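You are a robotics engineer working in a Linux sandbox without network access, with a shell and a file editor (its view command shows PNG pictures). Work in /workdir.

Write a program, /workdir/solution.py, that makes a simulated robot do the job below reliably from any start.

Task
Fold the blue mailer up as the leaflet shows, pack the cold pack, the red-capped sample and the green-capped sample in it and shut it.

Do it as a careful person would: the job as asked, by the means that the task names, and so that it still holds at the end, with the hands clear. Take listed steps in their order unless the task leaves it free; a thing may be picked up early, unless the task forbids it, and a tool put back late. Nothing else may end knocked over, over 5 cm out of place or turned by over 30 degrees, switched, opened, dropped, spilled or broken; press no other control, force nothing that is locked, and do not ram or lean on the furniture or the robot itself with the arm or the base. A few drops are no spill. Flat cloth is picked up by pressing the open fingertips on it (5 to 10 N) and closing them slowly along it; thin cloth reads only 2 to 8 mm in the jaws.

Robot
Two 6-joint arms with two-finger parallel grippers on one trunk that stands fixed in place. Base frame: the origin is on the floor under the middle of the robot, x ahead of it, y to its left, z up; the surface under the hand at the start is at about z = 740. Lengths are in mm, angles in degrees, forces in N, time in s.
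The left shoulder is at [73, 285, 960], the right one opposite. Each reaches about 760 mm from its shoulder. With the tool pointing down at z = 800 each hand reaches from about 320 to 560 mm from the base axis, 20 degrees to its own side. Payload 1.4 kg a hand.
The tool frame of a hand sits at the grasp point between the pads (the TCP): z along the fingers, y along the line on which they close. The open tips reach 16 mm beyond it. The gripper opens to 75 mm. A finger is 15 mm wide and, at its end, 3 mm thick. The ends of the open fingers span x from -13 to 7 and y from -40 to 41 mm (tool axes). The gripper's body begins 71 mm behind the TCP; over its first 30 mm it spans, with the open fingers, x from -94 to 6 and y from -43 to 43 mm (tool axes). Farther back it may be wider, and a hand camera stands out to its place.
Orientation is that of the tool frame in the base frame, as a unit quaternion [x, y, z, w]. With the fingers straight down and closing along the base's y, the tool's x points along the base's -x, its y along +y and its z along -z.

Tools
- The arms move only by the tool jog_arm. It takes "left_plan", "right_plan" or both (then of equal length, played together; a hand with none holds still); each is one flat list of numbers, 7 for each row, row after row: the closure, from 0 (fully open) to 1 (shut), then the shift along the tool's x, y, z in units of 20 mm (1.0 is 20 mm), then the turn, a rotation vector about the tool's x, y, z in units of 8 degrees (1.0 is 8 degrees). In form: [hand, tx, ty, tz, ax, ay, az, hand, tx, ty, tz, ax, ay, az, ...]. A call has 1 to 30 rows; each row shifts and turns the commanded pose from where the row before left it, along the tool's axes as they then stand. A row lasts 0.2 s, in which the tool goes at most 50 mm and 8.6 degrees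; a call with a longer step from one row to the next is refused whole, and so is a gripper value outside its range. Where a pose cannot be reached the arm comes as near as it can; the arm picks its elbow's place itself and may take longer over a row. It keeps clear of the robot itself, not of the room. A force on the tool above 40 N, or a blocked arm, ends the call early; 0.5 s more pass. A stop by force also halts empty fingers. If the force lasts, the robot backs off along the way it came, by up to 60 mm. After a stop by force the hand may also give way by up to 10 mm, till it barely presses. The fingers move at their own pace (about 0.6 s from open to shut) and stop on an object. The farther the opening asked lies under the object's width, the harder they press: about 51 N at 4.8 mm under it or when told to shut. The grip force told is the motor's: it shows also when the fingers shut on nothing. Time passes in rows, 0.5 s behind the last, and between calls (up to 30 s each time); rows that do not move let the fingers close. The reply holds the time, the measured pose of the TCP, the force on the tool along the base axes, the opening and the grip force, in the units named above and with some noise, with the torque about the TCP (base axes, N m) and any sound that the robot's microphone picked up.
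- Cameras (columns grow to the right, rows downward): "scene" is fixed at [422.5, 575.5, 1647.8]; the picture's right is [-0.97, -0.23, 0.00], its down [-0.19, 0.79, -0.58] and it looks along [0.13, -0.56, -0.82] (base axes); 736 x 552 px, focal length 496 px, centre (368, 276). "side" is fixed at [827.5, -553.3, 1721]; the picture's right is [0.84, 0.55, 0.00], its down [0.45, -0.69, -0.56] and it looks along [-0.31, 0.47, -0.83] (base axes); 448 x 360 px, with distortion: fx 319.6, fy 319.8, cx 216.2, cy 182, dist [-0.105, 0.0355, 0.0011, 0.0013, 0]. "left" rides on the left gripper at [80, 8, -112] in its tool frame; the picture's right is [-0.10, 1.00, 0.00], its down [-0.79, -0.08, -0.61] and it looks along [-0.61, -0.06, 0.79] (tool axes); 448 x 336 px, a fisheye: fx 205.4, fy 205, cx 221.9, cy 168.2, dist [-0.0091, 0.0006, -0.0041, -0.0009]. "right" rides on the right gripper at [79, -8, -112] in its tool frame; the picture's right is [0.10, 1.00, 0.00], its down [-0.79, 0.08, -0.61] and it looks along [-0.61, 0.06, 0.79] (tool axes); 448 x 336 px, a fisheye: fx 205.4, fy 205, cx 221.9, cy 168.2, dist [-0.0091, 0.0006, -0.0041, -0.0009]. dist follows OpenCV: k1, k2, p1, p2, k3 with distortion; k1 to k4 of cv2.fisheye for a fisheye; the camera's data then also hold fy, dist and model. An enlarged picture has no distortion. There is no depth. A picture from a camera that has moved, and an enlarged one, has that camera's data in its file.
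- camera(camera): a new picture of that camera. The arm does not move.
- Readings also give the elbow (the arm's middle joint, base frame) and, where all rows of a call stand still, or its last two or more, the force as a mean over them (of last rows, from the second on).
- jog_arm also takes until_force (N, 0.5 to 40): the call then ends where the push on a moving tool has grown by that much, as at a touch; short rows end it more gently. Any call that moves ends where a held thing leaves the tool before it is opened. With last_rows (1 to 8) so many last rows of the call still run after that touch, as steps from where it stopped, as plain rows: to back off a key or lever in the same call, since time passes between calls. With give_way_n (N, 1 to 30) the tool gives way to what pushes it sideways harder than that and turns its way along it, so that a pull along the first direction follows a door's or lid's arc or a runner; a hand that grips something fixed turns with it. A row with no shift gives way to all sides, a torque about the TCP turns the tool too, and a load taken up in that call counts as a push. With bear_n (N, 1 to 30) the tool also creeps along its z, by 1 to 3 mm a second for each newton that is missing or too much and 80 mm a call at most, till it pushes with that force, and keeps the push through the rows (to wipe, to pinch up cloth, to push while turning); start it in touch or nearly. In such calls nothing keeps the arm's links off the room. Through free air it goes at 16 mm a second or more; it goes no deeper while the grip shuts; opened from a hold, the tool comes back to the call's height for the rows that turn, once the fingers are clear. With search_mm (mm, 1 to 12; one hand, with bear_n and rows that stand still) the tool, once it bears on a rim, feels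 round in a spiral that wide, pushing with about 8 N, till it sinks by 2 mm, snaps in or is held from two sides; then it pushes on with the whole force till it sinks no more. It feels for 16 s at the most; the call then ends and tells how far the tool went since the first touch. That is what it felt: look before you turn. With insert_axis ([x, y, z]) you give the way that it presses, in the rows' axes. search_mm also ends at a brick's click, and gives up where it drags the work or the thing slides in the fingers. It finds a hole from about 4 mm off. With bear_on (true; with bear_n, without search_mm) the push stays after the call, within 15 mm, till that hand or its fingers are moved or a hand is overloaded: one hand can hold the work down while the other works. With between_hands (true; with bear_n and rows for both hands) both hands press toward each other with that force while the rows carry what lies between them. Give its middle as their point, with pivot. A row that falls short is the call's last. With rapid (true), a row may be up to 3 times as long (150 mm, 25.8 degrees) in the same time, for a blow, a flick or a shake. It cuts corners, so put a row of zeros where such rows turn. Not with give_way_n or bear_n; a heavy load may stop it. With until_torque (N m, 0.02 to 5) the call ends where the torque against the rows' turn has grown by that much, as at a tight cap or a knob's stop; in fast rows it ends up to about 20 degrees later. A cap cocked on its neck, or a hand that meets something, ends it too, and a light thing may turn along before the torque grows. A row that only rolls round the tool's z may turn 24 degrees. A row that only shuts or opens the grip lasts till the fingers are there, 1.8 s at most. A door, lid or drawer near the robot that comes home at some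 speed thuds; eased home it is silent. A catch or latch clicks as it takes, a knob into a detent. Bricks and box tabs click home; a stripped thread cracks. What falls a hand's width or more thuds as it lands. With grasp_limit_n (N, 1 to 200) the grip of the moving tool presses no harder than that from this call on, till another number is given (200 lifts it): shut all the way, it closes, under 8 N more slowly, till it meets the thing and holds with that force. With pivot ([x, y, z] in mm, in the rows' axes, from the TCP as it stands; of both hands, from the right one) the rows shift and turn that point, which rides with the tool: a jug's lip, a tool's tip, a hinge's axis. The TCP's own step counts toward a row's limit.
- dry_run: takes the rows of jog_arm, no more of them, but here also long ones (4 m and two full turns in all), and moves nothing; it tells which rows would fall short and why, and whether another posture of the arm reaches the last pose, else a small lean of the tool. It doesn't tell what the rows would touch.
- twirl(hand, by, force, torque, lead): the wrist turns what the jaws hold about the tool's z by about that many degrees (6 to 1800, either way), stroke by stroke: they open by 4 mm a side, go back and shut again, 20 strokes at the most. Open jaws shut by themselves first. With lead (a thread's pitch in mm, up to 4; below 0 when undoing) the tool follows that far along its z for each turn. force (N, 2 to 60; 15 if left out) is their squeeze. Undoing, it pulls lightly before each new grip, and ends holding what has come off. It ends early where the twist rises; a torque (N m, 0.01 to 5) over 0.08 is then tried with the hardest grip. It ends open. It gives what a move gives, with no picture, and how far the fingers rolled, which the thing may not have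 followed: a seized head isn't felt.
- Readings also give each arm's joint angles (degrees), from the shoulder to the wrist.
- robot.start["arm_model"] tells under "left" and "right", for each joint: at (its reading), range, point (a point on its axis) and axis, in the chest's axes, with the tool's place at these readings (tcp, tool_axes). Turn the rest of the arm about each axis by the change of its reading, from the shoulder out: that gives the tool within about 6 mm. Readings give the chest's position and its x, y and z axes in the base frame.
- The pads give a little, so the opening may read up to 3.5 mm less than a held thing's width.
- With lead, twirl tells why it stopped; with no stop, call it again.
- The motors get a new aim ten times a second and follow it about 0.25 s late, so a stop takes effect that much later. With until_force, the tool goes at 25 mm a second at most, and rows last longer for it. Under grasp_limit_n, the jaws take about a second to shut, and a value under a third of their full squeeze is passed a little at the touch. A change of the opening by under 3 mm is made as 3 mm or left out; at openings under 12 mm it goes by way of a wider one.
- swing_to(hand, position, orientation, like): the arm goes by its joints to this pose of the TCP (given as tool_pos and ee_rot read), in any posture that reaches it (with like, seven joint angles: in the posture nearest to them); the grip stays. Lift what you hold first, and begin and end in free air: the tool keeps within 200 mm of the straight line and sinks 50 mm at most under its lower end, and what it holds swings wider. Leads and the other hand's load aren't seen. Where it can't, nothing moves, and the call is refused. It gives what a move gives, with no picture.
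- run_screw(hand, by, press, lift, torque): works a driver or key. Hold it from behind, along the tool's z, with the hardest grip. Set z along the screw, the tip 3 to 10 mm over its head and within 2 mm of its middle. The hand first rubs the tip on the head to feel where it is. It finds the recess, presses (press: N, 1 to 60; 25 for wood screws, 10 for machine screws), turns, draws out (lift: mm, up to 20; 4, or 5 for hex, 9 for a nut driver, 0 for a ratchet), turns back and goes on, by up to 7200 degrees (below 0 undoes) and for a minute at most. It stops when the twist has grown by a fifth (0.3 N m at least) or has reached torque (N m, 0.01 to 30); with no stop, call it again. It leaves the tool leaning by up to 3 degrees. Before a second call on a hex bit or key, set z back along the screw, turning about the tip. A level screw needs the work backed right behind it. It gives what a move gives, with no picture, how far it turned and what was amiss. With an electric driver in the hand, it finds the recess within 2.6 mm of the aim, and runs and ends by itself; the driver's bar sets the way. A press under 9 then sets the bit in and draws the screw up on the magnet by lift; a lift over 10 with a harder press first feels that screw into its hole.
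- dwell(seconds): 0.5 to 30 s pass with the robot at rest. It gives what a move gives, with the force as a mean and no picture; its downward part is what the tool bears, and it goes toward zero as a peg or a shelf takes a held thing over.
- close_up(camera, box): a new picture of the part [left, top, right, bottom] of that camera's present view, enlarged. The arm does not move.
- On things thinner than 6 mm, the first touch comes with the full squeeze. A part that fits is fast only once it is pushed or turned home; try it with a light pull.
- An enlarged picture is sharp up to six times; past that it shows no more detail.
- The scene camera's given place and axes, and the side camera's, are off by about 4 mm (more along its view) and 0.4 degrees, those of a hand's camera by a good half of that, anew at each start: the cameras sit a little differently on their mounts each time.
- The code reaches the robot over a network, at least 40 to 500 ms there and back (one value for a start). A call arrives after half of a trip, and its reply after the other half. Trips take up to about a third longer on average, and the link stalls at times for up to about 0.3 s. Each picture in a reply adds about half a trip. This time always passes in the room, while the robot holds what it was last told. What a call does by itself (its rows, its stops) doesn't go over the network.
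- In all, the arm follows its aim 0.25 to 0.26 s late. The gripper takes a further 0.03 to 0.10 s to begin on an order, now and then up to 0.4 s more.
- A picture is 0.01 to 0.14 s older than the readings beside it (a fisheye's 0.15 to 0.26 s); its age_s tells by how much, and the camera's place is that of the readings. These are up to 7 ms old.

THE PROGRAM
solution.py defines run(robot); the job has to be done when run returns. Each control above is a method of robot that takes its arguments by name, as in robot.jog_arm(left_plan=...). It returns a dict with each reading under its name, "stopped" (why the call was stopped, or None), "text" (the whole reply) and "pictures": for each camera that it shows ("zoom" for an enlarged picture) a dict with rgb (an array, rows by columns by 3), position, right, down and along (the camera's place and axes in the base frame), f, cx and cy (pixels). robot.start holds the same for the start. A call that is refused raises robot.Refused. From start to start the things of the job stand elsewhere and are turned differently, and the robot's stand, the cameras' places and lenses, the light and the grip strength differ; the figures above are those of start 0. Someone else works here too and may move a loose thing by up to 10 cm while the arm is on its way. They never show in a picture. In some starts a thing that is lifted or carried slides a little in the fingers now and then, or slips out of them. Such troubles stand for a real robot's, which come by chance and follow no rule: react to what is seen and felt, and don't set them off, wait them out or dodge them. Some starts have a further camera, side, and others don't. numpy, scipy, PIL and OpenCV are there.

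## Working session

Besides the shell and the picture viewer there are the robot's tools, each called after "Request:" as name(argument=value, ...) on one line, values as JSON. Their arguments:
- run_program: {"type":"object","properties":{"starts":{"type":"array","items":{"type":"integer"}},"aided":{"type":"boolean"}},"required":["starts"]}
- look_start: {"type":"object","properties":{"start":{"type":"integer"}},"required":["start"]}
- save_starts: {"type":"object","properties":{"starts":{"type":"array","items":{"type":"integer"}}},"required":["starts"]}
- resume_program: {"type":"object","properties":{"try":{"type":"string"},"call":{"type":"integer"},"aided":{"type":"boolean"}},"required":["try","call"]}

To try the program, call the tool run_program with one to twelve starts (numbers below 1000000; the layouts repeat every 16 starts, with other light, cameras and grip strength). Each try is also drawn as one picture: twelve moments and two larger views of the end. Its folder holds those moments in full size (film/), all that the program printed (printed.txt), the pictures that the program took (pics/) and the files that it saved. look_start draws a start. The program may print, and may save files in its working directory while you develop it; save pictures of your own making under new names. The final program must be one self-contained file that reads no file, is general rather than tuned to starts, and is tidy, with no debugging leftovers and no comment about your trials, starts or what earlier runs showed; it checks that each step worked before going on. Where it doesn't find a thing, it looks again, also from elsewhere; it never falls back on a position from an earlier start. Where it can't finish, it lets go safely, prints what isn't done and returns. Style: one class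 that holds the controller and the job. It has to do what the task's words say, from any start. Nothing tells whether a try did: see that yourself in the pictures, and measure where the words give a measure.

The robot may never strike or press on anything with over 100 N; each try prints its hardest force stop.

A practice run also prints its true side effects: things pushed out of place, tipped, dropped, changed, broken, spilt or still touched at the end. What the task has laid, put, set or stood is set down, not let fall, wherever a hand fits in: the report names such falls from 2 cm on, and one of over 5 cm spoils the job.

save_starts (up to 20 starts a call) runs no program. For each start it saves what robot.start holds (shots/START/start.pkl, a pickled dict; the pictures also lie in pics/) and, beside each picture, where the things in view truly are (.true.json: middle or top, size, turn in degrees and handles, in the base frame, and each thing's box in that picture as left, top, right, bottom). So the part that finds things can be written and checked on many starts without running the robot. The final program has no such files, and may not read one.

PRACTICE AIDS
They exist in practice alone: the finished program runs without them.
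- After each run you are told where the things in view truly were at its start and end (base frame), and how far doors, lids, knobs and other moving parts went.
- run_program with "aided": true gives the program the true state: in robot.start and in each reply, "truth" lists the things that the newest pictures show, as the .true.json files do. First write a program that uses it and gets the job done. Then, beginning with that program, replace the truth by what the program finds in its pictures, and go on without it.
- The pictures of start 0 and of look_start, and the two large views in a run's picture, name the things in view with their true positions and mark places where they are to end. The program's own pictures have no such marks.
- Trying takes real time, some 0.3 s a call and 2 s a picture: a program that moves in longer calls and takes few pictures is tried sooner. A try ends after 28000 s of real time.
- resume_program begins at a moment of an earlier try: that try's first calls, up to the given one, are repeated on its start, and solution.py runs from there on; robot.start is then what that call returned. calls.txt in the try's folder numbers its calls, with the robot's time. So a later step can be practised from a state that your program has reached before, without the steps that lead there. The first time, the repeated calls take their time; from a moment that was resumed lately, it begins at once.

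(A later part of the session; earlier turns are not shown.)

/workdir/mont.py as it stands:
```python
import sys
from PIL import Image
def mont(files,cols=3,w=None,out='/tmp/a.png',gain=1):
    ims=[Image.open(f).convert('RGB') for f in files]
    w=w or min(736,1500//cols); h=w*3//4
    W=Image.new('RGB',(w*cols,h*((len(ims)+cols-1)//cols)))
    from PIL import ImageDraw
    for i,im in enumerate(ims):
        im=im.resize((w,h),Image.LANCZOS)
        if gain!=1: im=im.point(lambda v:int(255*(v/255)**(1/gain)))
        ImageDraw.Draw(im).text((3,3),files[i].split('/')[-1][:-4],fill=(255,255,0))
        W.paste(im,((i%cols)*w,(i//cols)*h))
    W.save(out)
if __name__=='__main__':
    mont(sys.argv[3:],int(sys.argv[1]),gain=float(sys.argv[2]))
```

```bash
cd /workdir && cat ctl.py; cat core.py | sed -n 1,141p; cat last.sh; cat solution.py
```

```text
from core import *
import vis0, pickle, os, sys, re
from PIL import Image
np.set_printoptions(precision=1, suppress=True, linewidth=200)
TIP = vec(0, 0, 16)
class Trouble(Exception): pass
def frame(cam): return np.array([cam['right'],cam['down'],cam['along']]).T
def tool(z,x=(-1,0,0),y=None):
    z=vec(*z);z/=np.linalg.norm(z)
    if y is not None: x=np.cross(y,z)
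    x=vec(*x);x=x-z*(x@z);x/=np.linalg.norm(x)
    return np.array([x,np.cross(z,x),z]).T
def sag(hand,q):
    p,R,pl=forward(hand,q,True)
    g=np.zeros(q.shape); c=p+apply(R,(-40,0,-90)); yaw=rz(q[...,0])
    ax=yaw[...,:,1]
    g[...,3]=np.sum(np.cross(c-pl[2],(0,0,-1))*ax,-1)/150
    g[...,4]=np.sum(np.cross(c-pl[3],(0,0,-1))*(yaw@ry(q[...,1:4].sum(-1)))[...,:,2],-1)/150
    return g
class Control:
    def __init__(s,robot):
        s.robot=robot; s.now=robot.start
        s.cal={h:np.zeros(22) for h in HANDS}
        s.friction={h:vec(.22,.9,.55,.5,.5,.45) for h in HANDS}; s.bias={h:np.zeros(6) for h in HANDS}
        s.want={};s.slip={};s.aim={};s.gap={};s.goal={};s.push={}
        if 'left_tool_pos' in s.now:
          for h in HANDS: s.resync(h); s.gap[h]=75.
    def reading(s,h): return vec(*s.now[h+'_tool_pos']),Rotation.from_quat(s.now[h+'_ee_rot']).as_matrix()
    def angles(s,h): return inverse(h,*s.reading(h))[0]
    def resync(s,h):
        s.push[h]=np.zeros(6); s.aim[h]=s.reading(h); s.want[h]=s.angles(h); s.slip[h]=np.zeros(6); s.goal[h]=s.model(h,s.want[h],s.slip[h])
    def model(s,h,q,slip,x=None):
        x=s.cal[h] if x is None else x
        p,R=forward(h,q+x[:6]+x[18]*sag(h,q)-slip*x[[19,20,20,21,21,21]]); Q=turn(np.radians(x[9:12])); o=vec(400,0,TABLE)
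        R=Q@R
        return apply(Q,p-o)+o+x[6:9]+apply(R,TIP),R
    def pose(s,h): return s.model(h,s.angles(h),s.slip[h])
    def solve(s,h,p,R):
        x=s.cal[h]; Q=turn(np.radians(x[9:12])); o=vec(400,0,TABLE)
        q,_=inverse(h,apply(Q.T,p-apply(R,TIP)-o-x[6:9])+o,Q.T@R)
        q=q-x[:6]-x[18]*sag(h,q)
        return q,np.minimum(_+8,inverse(h,*forward(h,q))[1])
    def swing(s,h,p,R):
        q,room=s.solve(h,p,R); a,B=forward(h,q)
        s.now=s.robot.swing_to(hand=h,position=a.tolist(),orientation=Rotation.from_matrix(B).as_quat().tolist())
        s.push[h]=np.zeros(6); s.aim[h]=(a,B); s.want[h]=q; s.slip[h]=np.clip((q-s.angles(h))/s.friction[h],-1,1); s.goal[h]=(p,R)
    def state(s,h): return (*s.goal[h],s.gap[h],s.push[h])
    def rows(s,speed,last,paths):
        dense={h:[] for h in paths}
        for k in range(max(map(len,paths.values()))):
            nxt={h:v[min(k,len(v)-1)] for h,v in paths.items()}
            w={h:log_turn(last[h][1].T@nxt[h][1]) for h in paths}
            n=max(1,*(int(np.ceil(max(np.linalg.norm(nxt[h][0]-last[h][0])/(speed*.2),np.linalg.norm(nxt[h][3][:3]-last[h][3][:3])/2.5,np.degrees(np.linalg.norm(w[h]))/min(6,speed/5))-1e-6)) for h in paths))
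            for h in paths:
                a,b=last[h],nxt[h]
                dense[h]+=[(a[0]+(b[0]-a[0])*t,a[1]@turn(w[h]*t),a[2]+(b[2]-a[2])*t,a[3]+(b[3]-a[3])*t) for t in np.arange(1,n+1)/n]
            last=nxt
        return dense
    def move(s,speed=150,grip=None,tries=2,**paths):
        "paths: per hand a list of (tip, R, gap, wrench)"
        for h in HANDS: s.push[h]=np.r_[s.push[h],np.zeros(6)][:6]
        paths={h:[(*k[:3],np.r_[k[3] if len(k)>3 else [],np.zeros(6)][:6]) for k in v] for h,v in paths.items()}
        dense=s.rows(speed,{h:s.state(h) for h in paths},paths)
        plans={};states={}
        for h,v in dense.items():
            q,room=s.solve(h,np.array([k[0] for k in v]),np.array([k[1] for k in v]))
            if room.min()<1: raise Trouble(f'{h} hand out of reach {room.min():.0f} {v[room.argmin()][0]} {q[room.argmin()]}')
            q=q+apply(levers(h,q,TIP),np.array([k[3] for k in v]))/GAIN
            want,slip,(p,R)=s.want[h],s.slip[h],s.aim[h]; plans[h]=[]; states[h]=[]
            for qk,k in zip(q,v):
                slip=np.clip(slip+(qk-want)/.15,-1,1); want=qk
                a,B=forward(h,np.clip(qk+slip*(s.friction[h]+s.cal[h][[19,20,20,21,21,21]])+s.bias[h],LOW,HIGH))
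                d=R.T@(a-p); w=log_turn(R.T@B)
                d*=min(1,49/(np.linalg.norm(d)+1e-9)); w*=min(1,np.radians(8.5)/(np.linalg.norm(w)+1e-9))
                plans[h].append([1-k[2]/75,*(d/20),*(np.degrees(w)/8)]); p,R=p+R@d,R@turn(w)
                states[h].append((want,slip,(p,R),k))
        s.audit(states)
        n=len(plans[h]); size=int(np.ceil(n/np.ceil(n/30)))
        for i in range(0,n,size):
            s.now=s.robot.jog_arm(**{h+'_plan':[float(x) for r in v[i:i+size] for x in r] for h,v in plans.items()},**({'grasp_limit_n':grip} if grip else {}))
            s.heard()
            if s.now['stopped']:
                row=re.search(r'row (\d+)',s.now['stopped']); at=min(n-1,i+(int(row[1])-1 if row else 0))
                rest={h:dense[h][at:] if h in dense else [s.state(h)] for h in HANDS}
                for h in HANDS: s.resync(h); s.gap[h]=rest[h][0][2]
                if not tries: raise Trouble('stopped: '+s.now['stopped'])
                return s.move(speed,grip,tries-1,**rest)
            for h in plans:
                s.want[h],s.slip[h],s.aim[h],k=states[h][min(i+size,n)-1]; s.goal[h]=k[:2]; s.gap[h]=k[2]; s.push[h]=k[3]
    def fit_arm(s,h,q,slip,pos,Rc,mp,mR):
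        def res(x):
            p,R=s.model(h,q,slip,x); Rt=Rc@(turn(np.radians(x[15:18]))@mR).T; pt=pos+apply(Rt,TIP-mp-x[12:15])
            return np.r_[((pt-p)/.6).ravel(),(np.degrees(log_turn(Rt@R.transpose(0,2,1)))/.15).ravel(),(x-x0)/sd]
        x0=np.r_[np.zeros(18),.6,.18,.05,.08]; sd=np.r_[[3]*6,[6]*3,[1]*3,[4]*3,[.3]*3,.4,.06,.04,.04]
        r=least_squares(res,x0,loss='soft_l1',f_scale=2); s.cal[h]=r.x
        return r.fun[:len(q)*3].reshape(-1,3).std(0)*.6
SH={'right front ear':'rfe','left front ear':'lfe','right back ear':'rbe','left back ear':'lbe','front wall':'F','back wall':'B','left outer wall':'lo','right outer wall':'ro','left wall top':'lt','right wall top':'rt','left inner wall':'li','right inner wall':'ri','lid':'lid','tuck flap':'tuck','left lid wing':'lw','right lid wing':'rw'}
class Dev(Control):
    def __init__(s,robot,load=None):
        super().__init__(robot); s.n=0; s.log=open('log.txt','w')
        s.cams=dict(robot.start['pictures'])
        if load: s.__dict__.update(pickle.load(open(load,'rb')))
        else: s.box()
    def save(s,name):
        pickle.dump({k:v for k,v in s.__dict__.items() if k not in('robot','log','n')},open(name+'.pkl','wb')); print('saved',name,'t',s.now['time_s'])
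    folds={}; shown={}
    def heard(s):
        if s.now['stopped']: print('STOP',[(h,s.now[h+'_force'],s.now[h+'_ft_torque'],s.angles(h),s.B.T@(s.pose(h)[0]-s.c)) for h in HANDS],file=s.log,flush=True)
        for l in s.now['text'].split('\n'):
            if l.strip() and not l.startswith(('time_s','left_','right_','chest','left joints allow','right joints allow','truth')): print('  >>',s.now['time_s'],l[:250],file=s.log,flush=True)
    def audit(s,states):
        import geo
        real=cmd=(999,''); n=len(next(iter(states.values())))
        for i in sorted({*range(0,n,3),n-1}):
            st={h:states[h][i][2:] if h in states else (s.aim[h],(*s.goal[h],s.gap[h])) for h in HANDS}
            real=min(real,geo.between(*[geo.cloud(h,*k[:3],s.solve(h,*k[:2])[0]) for h,(a,k) in st.items()]))
            cmd=min(cmd,geo.between(*[geo.cloud(h,a[0]+a[1]@TIP,a[1],k[2],inverse(h,*a)[0]) for h,(a,k) in st.items()]))
        if min(real,cmd)[0]<40: print(f'  hands {real[0]:.0f} {real[1]} cmd {cmd[0]:.0f} {cmd[1]}',file=s.log,flush=True)
        if real[0]<2: raise Trouble('hands would meet '+real[1])
    def things(s): return {x['name']:x for x in s.now.get('truth',[])}
    def box(s):
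        m=s.things().get('blue mailer')
        if not m: return
        t=s.things(); P=[(0,0)]; Q=[m['centre'][:2]]
        for k,p in (('front wall',(-61.5,0)),('back wall',(61.5,0)),('left outer wall',(0,98.3)),('right outer wall',(0,-98.3))):
            if 'blue mailer '+k in t: P.append(p); Q.append(t['blue mailer '+k]['pivot'][:2])
        P,Q=np.array(P)@(1,1j),np.array(Q)@(1,1j); w=((Q-Q.mean())*(P-P.mean()).conj()).sum()+3000*np.exp(1j*np.radians(m['yaw']+90)); w/=abs(w); c=Q.mean()-w*P.mean()
        s.c=vec(c.real,c.imag,740); s.B=rz(np.degrees(np.angle(w)))
    def K(s,p,R,gap=0,finger=0,F=(0,0,0),T=(0,0,0)):
        R=s.B@R; return s.c+s.B@vec(*p)-R[:,1]*finger*gap/2,R,gap,np.r_[s.B@vec(*F),s.B@vec(*T)]
    def force(s,h):
        q=s.angles(h); w=1/(s.friction[h]*GAIN); return np.linalg.lstsq(levers(h,q,TIP)[:,:3]*w[:,None],(inverse(h,*s.aim[h])[0]-q)*GAIN*w,rcond=None)[0]
    def say(s,tag='',hands=HANDS):
        t=s.things(); m=t.get('blue mailer',{}); o=f"{s.now['time_s']:.0f} {tag}"
        for h in hands:
            p,R=s.pose(h); o+=f" {h[0]}{s.B.T@(p-s.c)} e{p-s.goal[h][0]} F{s.force(h)}"
        o+=' '+' '.join(f"{v}={t['blue mailer '+k]['now']:.0f}" for k,v in SH.items() if 'blue mailer '+k in t and abs(t['blue mailer '+k]['now']-s.shown.get(k,0))>1.5)
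        s.shown={**s.shown,**{k:t['blue mailer '+k]['now'] for k in SH if 'blue mailer '+k in t and abs(t['blue mailer '+k]['now']-s.shown.get(k,0))>1.5}}
        if m: o+=f" box{np.array(m['centre']).astype(int)} {m['yaw']+90:.0f} t{m.get('tilt')}"
        print(o,file=s.log,flush=True)
    def cu(s,n,P=(0,0,30),w=200,c='scene'):
        cam=s.cams[c]; P=s.c+s.B@vec(*P); u,v=vis0.project(cam,P); w=w*cam['f']/((P-cam['position'])@cam['along'])
        H,Wd=cam['rgb'].shape[:2]
        r=s.robot.close_up(camera=c,box=[max(0,int(u-w)),max(0,int(v-w*.75)),min(Wd,int(u+w)),min(H,int(v+w*.75))])
        s.n+=1; Image.fromarray(r['pictures']['zoom']['rgb']).save(f'v{s.n:02d}_{n}.png')
    def snap(s,n,c):
        r=s.robot.camera(camera=c); s.n+=1; Image.fromarray(r['pictures'][c]['rgb']).save(f'v{s.n:02d}_{n}.png')
    def oldcal(s,run):
        st,log=pickle.load(open(f'/workdir/runs/{run}.pkl','rb'))
        for h in HANDS:
            D=[]
            for e in log:
                if 'fit' not in e or e['h']!=h: continue
                r=e['r'];p=np.array(r[h+'_tool_pos']);R=Rotation.from_quat(r[h+'_ee_rot']).as_matrix()
                q=inverse(h,p,R)[0]; qc=inverse(h,*e['cmd'])[0]; c=e['pic']
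                D.append((q,np.clip((qc-q)/s.friction[h],-1,1),e['fit'][0],e['fit'][1],R.T@(c['position']-p),R.T@frame(c)))
            q,sl,pos,Rc,mp,mR=map(np.array,zip(*D))
            print(h,s.fit_arm(h,q,sl,pos,Rc,mp.mean(0),Rotation.from_matrix(mR).mean().as_matrix()),s.cal[h].round(2).tolist(),file=s.log)
            s.resync(h)
import cv2
import numpy as np
from scipy.optimize import least_squares
from scipy.spatial.transform import Rotation

HANDS = ("left", "right")
SIDE = {"left": 1, "right": -1}
TABLE = 740.0


def vec(*a):
    return np.array(a, float)


def turn(v):
    """Rotation matrix of a rotation vector in radians."""
    return cv2.Rodrigues(np.asarray(v, float))[0]


def log_turn(R):
    return Rotation.from_matrix(R).as_rotvec()


def about(axis, degrees):
    """Rotation (or a stack of them) about a coordinate axis."""
    a = np.radians(degrees)
    c, s = np.cos(a), np.sin(a)
    i, j = (axis + 1) % 3, (axis + 2) % 3
    R = np.zeros(np.shape(a) + (3, 3))
    R[..., axis, axis] = 1
    R[..., i, i] = R[..., j, j] = c
    R[..., j, i], R[..., i, j] = s, -s
    return R


def rx(a):
    return about(0, a)


def ry(a):
    return about(1, a)


def rz(a):
    return about(2, a)


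def apply(R, v):
    return (R @ np.asarray(v, float)[..., None])[..., 0]


DOWN = np.diag([-1.0, 1.0, -1.0])

# Arm: joint axes and links with the upper arm upright and the forearm and the tool pointing ahead.
AXES = (2, 1, 1, 1, 2, 0)
LINKS = vec([20, 0, 41], [0, 0, 264], [245, 0, 60], [74, 0, 0], [35.3, 0, 0], [131, 0, -44])
FLANGE = vec([0, 0, 1], [0, 1, 0], [-1, 0, 0])
LOW, HIGH = vec(-148, -88, -88, -88, -88, -118), vec(148, 118, 85, 88, 88, 118)


def forward(hand, q, joints=False):
    """Nominal tool pose at the joint angles q (degrees; may be a stack)."""
    p, R, places = vec(60, 300 * SIDE[hand], 919), np.eye(3), []
    for i in range(6):
        R = R @ about(AXES[i], q[..., i])
        p = p + R @ LINKS[i]
        places.append(p)
    return (p, R @ FLANGE, places) if joints else (p, R @ FLANGE)


def inverse(hand, p, R):
    """Nominal joint angles of a tool pose (may be a stack), and by how many degrees they keep within reach."""
    w = p - apply(R, (44, 0, 166.3)) - (60, 300 * SIDE[hand], 960)
    yaw = np.degrees(np.arctan2(w[..., 1], w[..., 0]))
    M = rz(-yaw) @ R @ FLANGE.T
    pitch = np.arctan2(-M[..., 2, 0], M[..., 0, 0])
    pitch = np.where(pitch < -2, pitch + 2 * np.pi, pitch)
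    sway = np.degrees(np.arcsin(np.clip(M[..., 1, 0], -1, 1)))
    roll = np.degrees(np.arctan2(-M[..., 1, 2], M[..., 1, 1]))
    out, up = np.hypot(w[..., 0], w[..., 1]) - 20 - 74 * np.cos(pitch), w[..., 2] + 74 * np.sin(pitch)
    fore = np.hypot(245, 60)
    c = (out ** 2 + up ** 2 - 264 ** 2 - fore ** 2) / (2 * 264 * fore)
    bend = np.arccos(np.clip(c, -1, 1))
    shoulder = np.degrees(np.arctan2(out, up) - np.arctan2(fore * np.sin(bend), 264 + fore * np.cos(bend)))
    elbow = np.degrees(bend - np.arctan2(245, 60))
    q = np.stack([yaw, shoulder, elbow, np.degrees(pitch) - shoulder - elbow, sway, roll], -1)
    room = np.minimum(np.minimum(q - LOW, HIGH - q).min(-1), np.where(c < 1, np.degrees(bend) - 12, -12 - 500 * (c - 1)))
    return q, room


GAIN = vec(80, 80, 80, 10, 10, 10) * 1000 * np.pi / 180


def levers(hand, q, point):
    """Torque at each joint (N mm) for each unit of force and torque at a point of the tool."""
    p, R, places, axes = vec(60, 300 * SIDE[hand], 919), np.eye(3), [], []
    for i in range(6):
        R = R @ about(AXES[i], q[..., i])
        places.append(p + 0 * R[..., 0])
        axes.append(R[..., AXES[i]])
        p = p + R @ LINKS[i]
    p = p + apply(R @ FLANGE, point)
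    return np.stack([np.concatenate([np.cross(a, p - o), a], -1) for a, o in zip(axes, places)], -2)


def side_tool(s, rise, yaw=0, roll=0, pitch=0):
    """A tool that comes from side s at this rise; yaw swings it away from the robot, roll turns its back down, pitch points it ahead."""
    return rz(-s * yaw) @ ry(-pitch) @ rx(-s * (90 - rise)) @ rz(s * roll) @ DOWN


def extent(R, n):
    """How far the shut fingertips stand out from their middle along n."""
    return 5.75 * abs(R[:, 0] @ n) + 2 * abs(R[:, 1] @ n)


UP = vec(0, 0, 1)
# The blank: each panel's parent, its crease (a point and the axis) and its outline, as it lies flat.
PANELS = {"floor": (None, None, None, [(-61.5, -98.3), (61.5, -98.3), (61.5, 98.3), (-61.5, 98.3)]),
          "front": ("floor", (-61.5, 0), (0, 1), [(-61.5, 95.6), (-134.4, 95.6), (-134.4, 11), (-126.6, 7.8), (-123.4, 0), (-126.6, -7.8), (-134.4, -11), (-134.4, -95.6), (-61.5, -95.6)]),
          "back": ("floor", (61.5, 0), (0, -1), [(61.5, -95.6), (134.5, -95.6), (134.5, 95.6), (61.5, 95.6)]),
          "lid": ("back", (134.5, 0), (0, -1), [(134.5, -88), (255.5, -88), (255.5, 88), (134.5, 88)]),
          "tuck": ("lid", (255.5, 0), (0, -1), [(255.5, -83.6), (300, -83.6), (316, -77), (322.4, -61), (322.4, 61), (316, 77), (300, 83.6), (255.5, 83.6)])}
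for _s in (1, -1):
    for _name, _parent, _y, _edge in (
            ("front ear", "front", 95, [(-65, 95), (-69, 152.4), (-116, 152.4), (-130.4, 127.6), (-132.8, 95)]),
            ("back ear", "back", 95, [(132.8, 95), (130.4, 127.6), (116, 152.4), (69, 152.4), (65, 95)]),
            ("wing", "lid", 88, [(248.8, 88), (226.8, 152.4), (189.6, 152.4), (167, 135.6), (151, 119.6), (142, 105.6), (138.4, 88)]),
            ("outer", "floor", 98.3, [(62.8, 98.3), (62.8, 171.3), (-62.8, 171.3), (-62.8, 98.3)]),
            ("top", ("outer", _s), 171.3, [(60, 171.3), (60, 178), (-60, 178), (-60, 171.3)]),
            ("inner", ("top", _s), 178, [(59, 178), (56, 250), (-56, 250), (-59, 178)])):
        PANELS[_name, _s] = (_parent, (0, _y * _s), (_s, 0), [(x, y * _s) for x, y in _edge[::_s]])


def lie(panel, folds):
    """Rotation and shift that take a panel's middle plane from the flat blank to its place in the box frame."""
    parent, point, axis, _ = PANELS[panel]
    if parent is None:
        return np.eye(3), vec(0, 0, 1.5)
    R, t = lie(parent, folds)
    Q, o = turn(vec(*axis, 0) * np.radians(folds.get(panel, 0))), vec(*point, 0)
    return R @ Q, t + R @ (o - Q @ o)
#!/bin/bash
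r=$(ls -d /workdir/runs/[0-9]*_start*/ | tail -1); echo $r; grep -v '^left \[\|^right \[' $r/log.txt | sed 's/\[ */[/g; s/  */ /g' | cut -c1-230 | head -${N:-45}
if [ -n "$1" ]; then python3 /workdir/mont.py $1 1.5 $r/v*.png 2>/dev/null; fi
/workdir/calls.sh
import sys; sys.path.insert(0,'/workdir')
from job import *
def run(robot):
    s=Job(robot,load='/workdir/runs/080_start6/m.pkl'); K=s.K; h='right'; o='left'
    try:
        R=side_tool(1,40,pitch=10); z=76+extent(R,UP); at=lambda y,dz,F=0:s.K((44,y,z+dz),R,F=(0,0,-F))
        s.go(o,40,(*s.goal[o],0),at(96,10),at(93,0),at(93,0,16)); s.lean=vec(0,0)
        p,R=s.goal[h]; s.go(h,100,(p+vec(-10,-20,60),R,0))
        s.vee(h); s.park(h); s.wait(20); s.say('end',[]); s.cu('end',(0,0,60),150)
    except Trouble as e: print(e)
```

```bash
cd /workdir && ls old | head -80; ls runs | tr '\n' ' '; ls runs/068_start6 runs/069_start6 runs/056_start6; cat calls.sh; cat t4.py | head -30; cat geo.py; cat vis0.py
```

```text
002_start1 003_start1 004_start6 005_start0 005_start0.pkl 005_start6 005_start6.pkl 006_start6 007_start6 008_start6 009_start6 010_start6 011_start6 012_start6 013_start6 014_start6 015_start6 016_start6 017_start6 018_start6 019_start6 020_start6 021_start6 022_start6 023_start6 024_start6 025_start6 026_start6 027_start6 028_start6 029_start6 030_start6 031_start6 032_start6 033_start6 034_start6 035_start6 036_start6 037_start6 038_start6 039_start6 040_start6 041_start6 042_start6 043_start6 044_start6 045_start6 046_start6 047_start6 048_start6 049_start6 050_start6 051_start6 052_start6 053_start6 054_start6 055_start6 056_start6 057_start6 058_start6 059_start6 060_start6 061_start6 062_start6 063_start6 064_start6 065_start6 066_start6 067_start6 068_start6 069_start6 070_start6 071_start6 072_start6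 073_start6 074_start6 075_start6 076_start6 077_start6 078_start6 079_start6 080_start6 081_start6 082_start6 083_start6 084_start6 runs/056_start6:
calls.txt
d.pkl
film
film.png
log.txt
pics
printed.txt
solution.py
v01_done.png

runs/068_start6:
calls.txt
film
film.png
h.pkl
i.pkl
log.txt
pics
printed.txt
solution.py
v01_box.png
v02_hand.png
v03_box.png
v04_box.png

runs/069_start6:
calls.txt
film
film.png
j.pkl
log.txt
pics
printed.txt
solution.py
v01_box.png
v02_box.png
#!/bin/bash
r=$(ls -d /workdir/runs/[0-9]*_start*/ | tail -1); grep saved $r/printed.txt | while read a n t v; do echo -n "$n:$(awk -v v=$v '$2==v{k=$1} END{print k}' $r/calls.txt) "; done; echo
from ctl import *
L=[(435,-135,-4),(337,86,-7),(335,-49,0),(399,-39,0),(438,99,0),(388,-52,-5),(399,61,0),(435,43,-5),(389,47,-3),(387,34,-2),(349,61,0),(389,-4,-3),(349,-89,0),(387,-120,-7),(337,50,4)]
def room(h,lay,P,R):
    B=rz(lay[2]); R=B@R; p=vec(lay[0],lay[1],740)+B@vec(*P)-R@TIP
    return inverse(h,p,R)[1]
if __name__=='__main__':
  for roll in (90,-90):
    for r in (0,15,30,45,60):
        o=[]
        for h in HANDS:
            e=SIDE[h]; R=side_tool(e,r,roll=roll)
            o.append(' '.join('%3d'%min(room(h,l,P,R) for P in ((95,e*150,144),(45,e*88,144),(65,e*35,144))) for l in L))
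        print(roll,r,'cam up %.1f'%R[2,0],o[0],'|',o[1])
from core import *
from scipy.spatial import cKDTree
from functools import lru_cache
@lru_cache(None)
def hand_cloud(h,gap):
    P=[];N=[]
    def add(n,*p): P.append(p); N.append(n)
    for f in (1,-1):
        for z in (16,11,5,-2,-9,-16,-23,-29,-35,-40,-45,-52,-62):
            xb=np.interp(-z,(-16,35,45,52),(-5.5,-52,-70,-95)); t=np.interp(-z,(-16,13,55),(2,6,23))
            for x in np.linspace(xb,6,max(2,int((6-xb)/8))):
                for y in (0,t): add('tip' if z>0 else 'fing',x,f*(gap/2+y),z,0)
    for x in np.linspace(-94,6,11):
        for y in np.linspace(-43,43,10):
            for z in (-62,-74,-86): add('body',x,y,z,0)
    for z in np.arange(-100,-170,-15): add('motor',-44,0,z,30)
    for x in np.arange(-20,75,8): add('stalk',x,8*SIDE[h],-114,6)
    add('cam',82,8*SIDE[h],-114,17)
    return np.array(P),np.array(N)
def cloud(h,p,R,gap,q):
    P,N=hand_cloud(h,round(gap/3)*3); W=np.c_[p+(P[:,:3]-(0,0,16))@R.T,P[:,3]]
    t,_,pl=forward(h,q,True); off=p-R[:,2]*16-t; A=[];M=[]
    for a,b,r,n in ((pl[0],pl[1],42,'upper'),(pl[1],pl[2],38,'fore'),(pl[2],pl[3],40,'wrist')):
        for u in np.linspace(0,1,10): A.append([*(a+(b-a)*u+off),r]); M.append(n)
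    return np.r_[W,A],np.r_[N,M]
def between(a,b):
    (A,an),(B,bn)=a,b; D=np.linalg.norm(A[:,None,:3]-B[None,:,:3],axis=2)-A[:,None,3]-B[None,:,3]; i,j=np.unravel_index(D.argmin(),D.shape)
    return D[i,j],f'{an[i]}/{bn[j]}'
def to_panel(L,panel,folds):
    Q,t=lie(panel,folds); u=(L[:,:3]-t)@Q; V=np.array(PANELS[panel][3],float); E=np.roll(V,-1,0)-V
    w=u[:,None,:2]-V; k=np.clip((w*E).sum(2)/(E*E).sum(1),0,1); d=np.linalg.norm(w-k[...,None]*E,axis=2).min(1)
    inside=(((V[:,1]>u[:,1:2])!=(V[:,1]+E[:,1]>u[:,1:2]))&(u[:,:1]<V[:,0]+(u[:,1:2]-V[:,1])/(E[:,1]+1e-9)*E[:,0])).sum(1)%2==1
    return np.hypot(np.where(inside,0,d),np.maximum(abs(u[:,2])-1.5,0))-L[:,3]
def near(a,c,B,folds,limit=6,tips=False):
    A,N=a; L=np.c_[(A[:,:3]-c)@B,A[:,3]]; keep=np.ones(len(N),bool) if tips else N!='tip'; L,N=L[keep],N[keep]; o={}
    z=L[:,2]-L[:,3]
    if z.min()<limit: o['table/'+N[z.argmin()]]=z.min()
    for k in PANELS:
        d=to_panel(L,k,folds)
        if d.min()<limit: o[(k if isinstance(k,str) else k[0]+'+-'[k[1]<0])+'/'+N[d.argmin()]]=d.min()
    return o
from kin import *
import cv2
from scipy.ndimage import map_coordinates
def project(cam,P,pos=None,Rc=None):
    pos=cam['position'] if pos is None else pos
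    Rc=np.array([cam['right'],cam['down'],cam['along']]).T if Rc is None else Rc
    v=(P-pos)@Rc
    if cam.get('model')=='fisheye':
        r=np.hypot(v[...,0],v[...,1])+1e-9; t=np.arctan2(r,v[...,2]); k=cam['dist']; t2=t*t
        s=t*(1+t2*(k[0]+t2*(k[1]+t2*(k[2]+t2*k[3]))))/r; x,y=v[...,0]*s,v[...,1]*s
    else:
        z=np.maximum(v[...,2],1); x,y=v[...,0]/z,v[...,1]/z
        if cam.get('model')=='radial':
            k=cam['dist']; r=x*x+y*y; s=1+r*(k[0]+r*(k[1]+r*k[4]))
            x,y=x*s+2*k[2]*x*y+k[3]*(r+2*x*x),y*s+k[2]*(r+2*y*y)+2*k[3]*x*y
    return np.stack([cam['cx']+cam['f']*x-.5,cam['cy']+cam.get('fy',cam['f'])*y-.5],-1)
HALF=[(-134.4,11),(-134.4,95.6),None,(-132.8,96),(-130.4,127.6),(-116,152.4),(-69,152.4),None,(-62.8,155),(-62.8,172),None,(-59.2,173),(-56,250),(-44,250),None,(-21,250),(21,250),None,(44,250),(56,250),(59.2,173),None,(62.8,172),(62.8,155),None,(69,152.4),(116,152.4),(130.4,127.6),(131.5,112),None,(142,105.6),(151,119.6),(167,135.6),(189.6,152.4),(226.8,152.4),(248.8,88),None,(257,83.6),(300,83.6),None,(322.4,61),(322.4,0)]
def outline(step=5):
    P=[];N=[]
    for a,b in zip(HALF,HALF[1:]):
        if a is None or b is None: continue
        a=A(*a);b=A(*b);L=np.linalg.norm(b-a);t=(b-a)/L;n=max(1,int(L/step))
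        for u in (np.arange(n)+.5)/n:
            for s in(1,-1):
                P.append([*( (a+(b-a)*u)*[1,s]),0]);N.append([-t[1],t[0]*s,0])
    return np.array(P),np.array(N)
OP,ON=outline()
def fit_flat(cam,c,B,widths=(30,30,22,14,8,4,3,3),dbg=None):
    "camera pose in the box frame"
    im=cv2.GaussianBlur(cam['rgb'].astype('f4'),(0,0),.6); lr=np.log(im+6)
    blue=lr[...,2]-lr[...,0]; red=im[...,0]
    Rc=np.array([cam['right'],cam['down'],cam['along']]).T; u,_,v=np.linalg.svd(Rc); Rc=B.T@u@v; pos=B.T@(cam['position']-c)
    p0,R0=pos.copy(),Rc.copy()
    for w in widths:
        P=OP.copy(); P[:,2]=np.where(((pos-P)*ON).sum(1)>0,0,3)
        uv=project(cam,P,pos,Rc); T=np.cross(ON,[0,0,1]); t=project(cam,P+T,pos,Rc)-uv; n=t[:,::-1]*[1,-1]; n/=np.linalg.norm(n,axis=1)[:,None]
        n*=np.sign(((project(cam,P+ON,pos,Rc)-uv)*n).sum(1))[:,None]
        s=np.arange(-w-6,w+6.1,.5); S=uv[:,None]+s[None,:,None]*n[:,None]
        smp=lambda I:cv2.remap(I,S[...,0].astype('f4'),S[...,1].astype('f4'),cv2.INTER_LINEAR)
        b=smp(blue); r=smp(red); k=np.arange(12,len(s)-12)
        good=(b[:,k-10]>.3)&(b[:,k+6]<.1)&(r[:,k+6]>2*r[:,k-10])
        g=(r[:,k+1]-r[:,k-1])*good/(r[:,k+6]+10)*(1-.3*np.abs(s[k])/w); i=g.argmax(1); ok=g.max(1)>.08
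        j=k[i]; a=np.arange(len(j)); win=j[:,None]+np.arange(-4,5); d=np.maximum(r[a[:,None],win+1]-r[a[:,None],win-1],0)+1e-6
        off=(d*s[win]).sum(1)/d.sum(1)
        tgt=uv+off[:,None]*n
        for it in range(4):
            uv=project(cam,P,pos,Rc); e=((tgt-uv)*n).sum(1)
            J=np.stack([((project(cam,P,pos+dd[:3],rv(dd[3:]/200)@Rc)-uv)*n).sum(1)/.01 for dd in np.eye(6)*.01],1)
            wt=ok/(1+(e/(w/5))**2)**2; H=J.T@(J*wt[:,None]); d=np.linalg.solve(H+np.eye(6)*w*.02,J.T@(wt*e))
            pos=pos+d[:3]; Rc=rv(d[3:]/200)@Rc
    if dbg:
        o=cv2.resize(cam['rgb'][...,::-1],None,fx=2,fy=2)
        for p,k in zip(project(cam,P,pos,Rc),wt): cv2.circle(o,tuple(int(x) for x in p*2+1),1,(0,255,0) if k>.3 else (0,0,255),-1)
        cv2.imwrite(dbg,o)
    return pos,Rc,p0,R0,H,(wt>.3).sum(),np.sqrt((wt*e*e).sum()/wt.sum())
```

```bash
cd /workdir && for r in 047 048 049 050 051 052 053 054 055 056 057 060 066 067 068 069 070 071; do echo "== $r"; sed -n '3,$p' runs/${r}_start6/solution.py | cut -c1-330; done 2>&1 | head -230
```

```text
== 047
def run(robot):
    s=Job(robot,load='/workdir/runs/045_start6/s3.pkl'); K=s.K
    try:
        s.rise('right',30); s.hold('right',33,-35,19,rise=55,roll=10,high=30); s.save('s')
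        s.wall('left',17); s.save('s3')
    except Trouble as e: print(e)
== 048
def run(robot):
    s=Job(robot,load='/workdir/runs/037_start6/s0.pkl'); K=s.K
    try:
        s.rise('right',130)
        s.wall('left',239); s.save('s3')
        s.ear('left'); s.cu('done'); s.save('s4')
    except Trouble as e: print(e)
== 049
def run(robot):
    s=Job(robot,load='/workdir/runs/037_start6/s0.pkl'); K=s.K
    try:
        s.rise('right',130)
        s.wall('left',239); s.save('s3')
        s.ear('left'); s.cu('done'); s.save('s4')
    except Trouble as e: print(e)
== 050
def run(robot):
    s=Job(robot,load='/workdir/runs/045_start6/s3.pkl'); K=s.K
    try:
        s.rise('right',30); s.hold('right',20,-84,15,rise=58,roll=10,high=30); s.save('s')
        s.wall('left',17); s.save('s3')
        s.ear('left'); s.cu('done'); s.save('s4')
    except Trouble as e: print(e)
== 051
def run(robot):
    s=Job(robot,load='/workdir/runs/050_start6/s4.pkl'); K=s.K
    try:
        h='left'
        K,at=s.hook(h,(-61.5,-24),(-1,0),73,8.5,76,(60,90,100),(4,2),leans=(30,),grab=0)
        w=at(60,0,out=12); s.travel(h,(w[0]+UP*90,*w[1:])); s.go(h,100,w)
        for top in (84,88,95):
            s.go(h,40,*map(at,np.linspace(70,top,5))); s.say(f'{top}',[h]); s.wait(1)
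            s.go(h,40,*map(at,np.linspace(top,70,5))); s.say('back',[])
        s.wait(20); s.say('later',[])
    except Trouble as e: print(e)
== 052
def run(robot):
    s=Job(robot,load='/workdir/runs/050_start6/s4.pkl'); K=s.K
    try:
        s.box(); s.rise('right',30); s.hold('right',78,-62,15,rise=65,high=30); s.flip('left'); s.box(); s.save('a')
        s.park('right'); s.hold('left',78,62,15,rise=65); s.flip('right'); s.box(); s.save('b')
        s.rise('left',30); s.hold('left',0,62,15,rise=65,high=30); s.ear('right',wall=75); s.box(); s.save('c')
        s.strip('right'); s.cu('done'); s.save('d')
    except Trouble as e: print(e)
== 053
def run(robot):
    s=Job(robot,load='/workdir/runs/052_start6/a.pkl'); K=s.K
    try:
        s.park('right'); s.hold('left',78,62,15,rise=65); s.flip('right'); s.box(); s.save('b')
        s.rise('left',30); s.hold('left',0,62,15,rise=65,high=30); s.ear('right',wall=75); s.box(); s.save('c')
        s.strip('right'); s.cu('done'); s.save('d')
    except Trouble as e: print(e)
== 054
def run(robot):
    s=Job(robot,load='/workdir/runs/053_start6/c.pkl'); K=s.K
    try:
        s.rise('left',30); s.hold('left',0,30,18,rise=82,high=30); s.say('held')
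        s.strip('right'); s.cu('done'); s.box(); s.save('d')
    except Trouble as e: print(e)
== 055
def run(robot):
    s=Job(robot,load='/workdir/runs/053_start6/c.pkl'); K=s.K
    try:
        s.rise('left',30); s.hold('left',0,30,18,rise=82,high=30); s.say('held')
        s.strip('right'); s.cu('done'); s.box(); s.save('d')
    except Trouble as e: print(e)
== 056
def run(robot):
    s=Job(robot,load='/workdir/runs/053_start6/c.pkl'); K=s.K
    try:
        s.rise('left',30); s.hold('left',0,10,16,rise=82,high=30)
        s.strip('right'); s.box(); s.rise('right',170); s.rise('left',30); s.hold('left',20,55,12,rise=72,high=30); s.nudge('right'); s.park('left')
        s.hold('right',0,-10,16,rise=82); s.strip('left'); s.rise('left',170); s.park('right'); s.box(); s.cu('done'); s.save('d')
        s.back('left'); s.cu('back'); s.save('e')
    except Trouble as e: print(e)
== 057
def run(robot):
    s=Job(robot,load='/workdir/runs/056_start6/d.pkl'); K=s.K
    try:
        s.back('left'); s.cu('back'); s.save('e')
    except Trouble as e: print(e)
== 060
def run(robot):
    s=Job(robot,load='/workdir/runs/056_start6/d.pkl'); K=s.K
    try:
        s.back('left'); s.cu('back'); s.save('e')
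        s.curl('right',41,13); s.save('f')
    except Trouble as e: print(e)
== 066
def run(robot):
    s=Job(robot,load='/workdir/runs/065_start6/f.pkl'); K=s.K; h='left'
    try:
        s.curl(h,41,13); s.save('g'); s.snap('hand',h)
        for g in (12,16,30): s.go(h,40,(*s.goal[h],g)); s.wait(1); s.heard(); s.say(f"open {s.now[h+'_finger_gap']}",[])
        s.snap('hand',h)
    except Trouble as e: print(e)
== 067
def run(robot):
    s=Job(robot,load='/workdir/runs/065_start6/f.pkl'); K=s.K; h='right'; e=-1
    try:
        R=side_tool(e,90,pitch=35); arm=R@vec(6,0,-80)
        def low(P,gap=12,z=15): F=vec(0,0,-P); return K((10,e*95,z),R,gap,0,F,np.cross(arm,F))
        s.move(30,200,**{h:[(*s.goal[h],12),low(0)]}); s.say(f"low {s.now[h+'_finger_gap']}",[h])
        for P in (10,18,24,28,32):
            s.go(h,30,low(P)); s.wait(.5); s.heard(); s.say(f"{P} {s.now[h+'_force']} {s.now[h+'_finger_gap']} {s.now[h+'_finger_force']}",[h])
        s.go(h,30,low(0),low(0,12,25)); s.save('g')
        s.go(h,40,(*s.goal[h],30)); s.wait(1); s.heard(); s.say(f"open {s.now[h+'_finger_gap']}",[])
    except Trouble as e: print(e)
== 068
def run(robot):
    s=Job(robot,load='/workdir/runs/067_start6/g.pkl'); K=s.K
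    try:
        s.move(30,25,right=[(*s.goal['right'],0)]); s.say('clamped')
        s.curl('left',41,13); s.save('h'); s.cu('box'); s.snap('hand','left')
        s.move(40,**{h:[(*s.goal[h],30)] for h in HANDS}); s.say('open')
        s.move(100,**{h:[(s.goal[h][0]-s.goal[h][1][:,2]*110,s.goal[h][1],30)] for h in HANDS}); s.say('out')
        for h in HANDS: s.park(h)
        s.box(); s.say('parked'); s.save('i'); s.cu('box',w=260); s.cu('box',w=260,c='side') if 'side' in s.cams else 0
    except Trouble as e: print(e)
== 069
def run(robot):
    s=Job(robot,load='/workdir/runs/068_start6/i.pkl'); K=s.K
    try:
        s.pack('left',vec(406,515,740),102,52,49.5,8); s.park('left'); s.box()
        s.pack('right',vec(334,-288,740),-31,46,-53,-8); s.box()
        s.pack('right',vec(502,-273,740),-165,46,-3,0); s.park('right'); s.box()
        s.save('j'); s.cu('box',w=200,c='side'); s.cu('box',w=200)
    except Trouble as e: print(e)
== 070
def run(robot):
    s=Job(robot,load='/workdir/runs/069_start6/j.pkl'); K=s.K
    try:
        s.wings(); s.save('k'); s.cu('box',(0,0,100),c='side'); s.cu('box',(0,0,100))
    except Trouble as e: print(e)
== 071
def run(robot):
    s=Job(robot,load='/workdir/runs/069_start6/j.pkl'); K=s.K
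    try:
        s.wings(); s.save('k'); s.set_lid('right'); s.save('l'); s.cu('box',(0,0,100),c='side')
    except Trouble as e: print(e)
```

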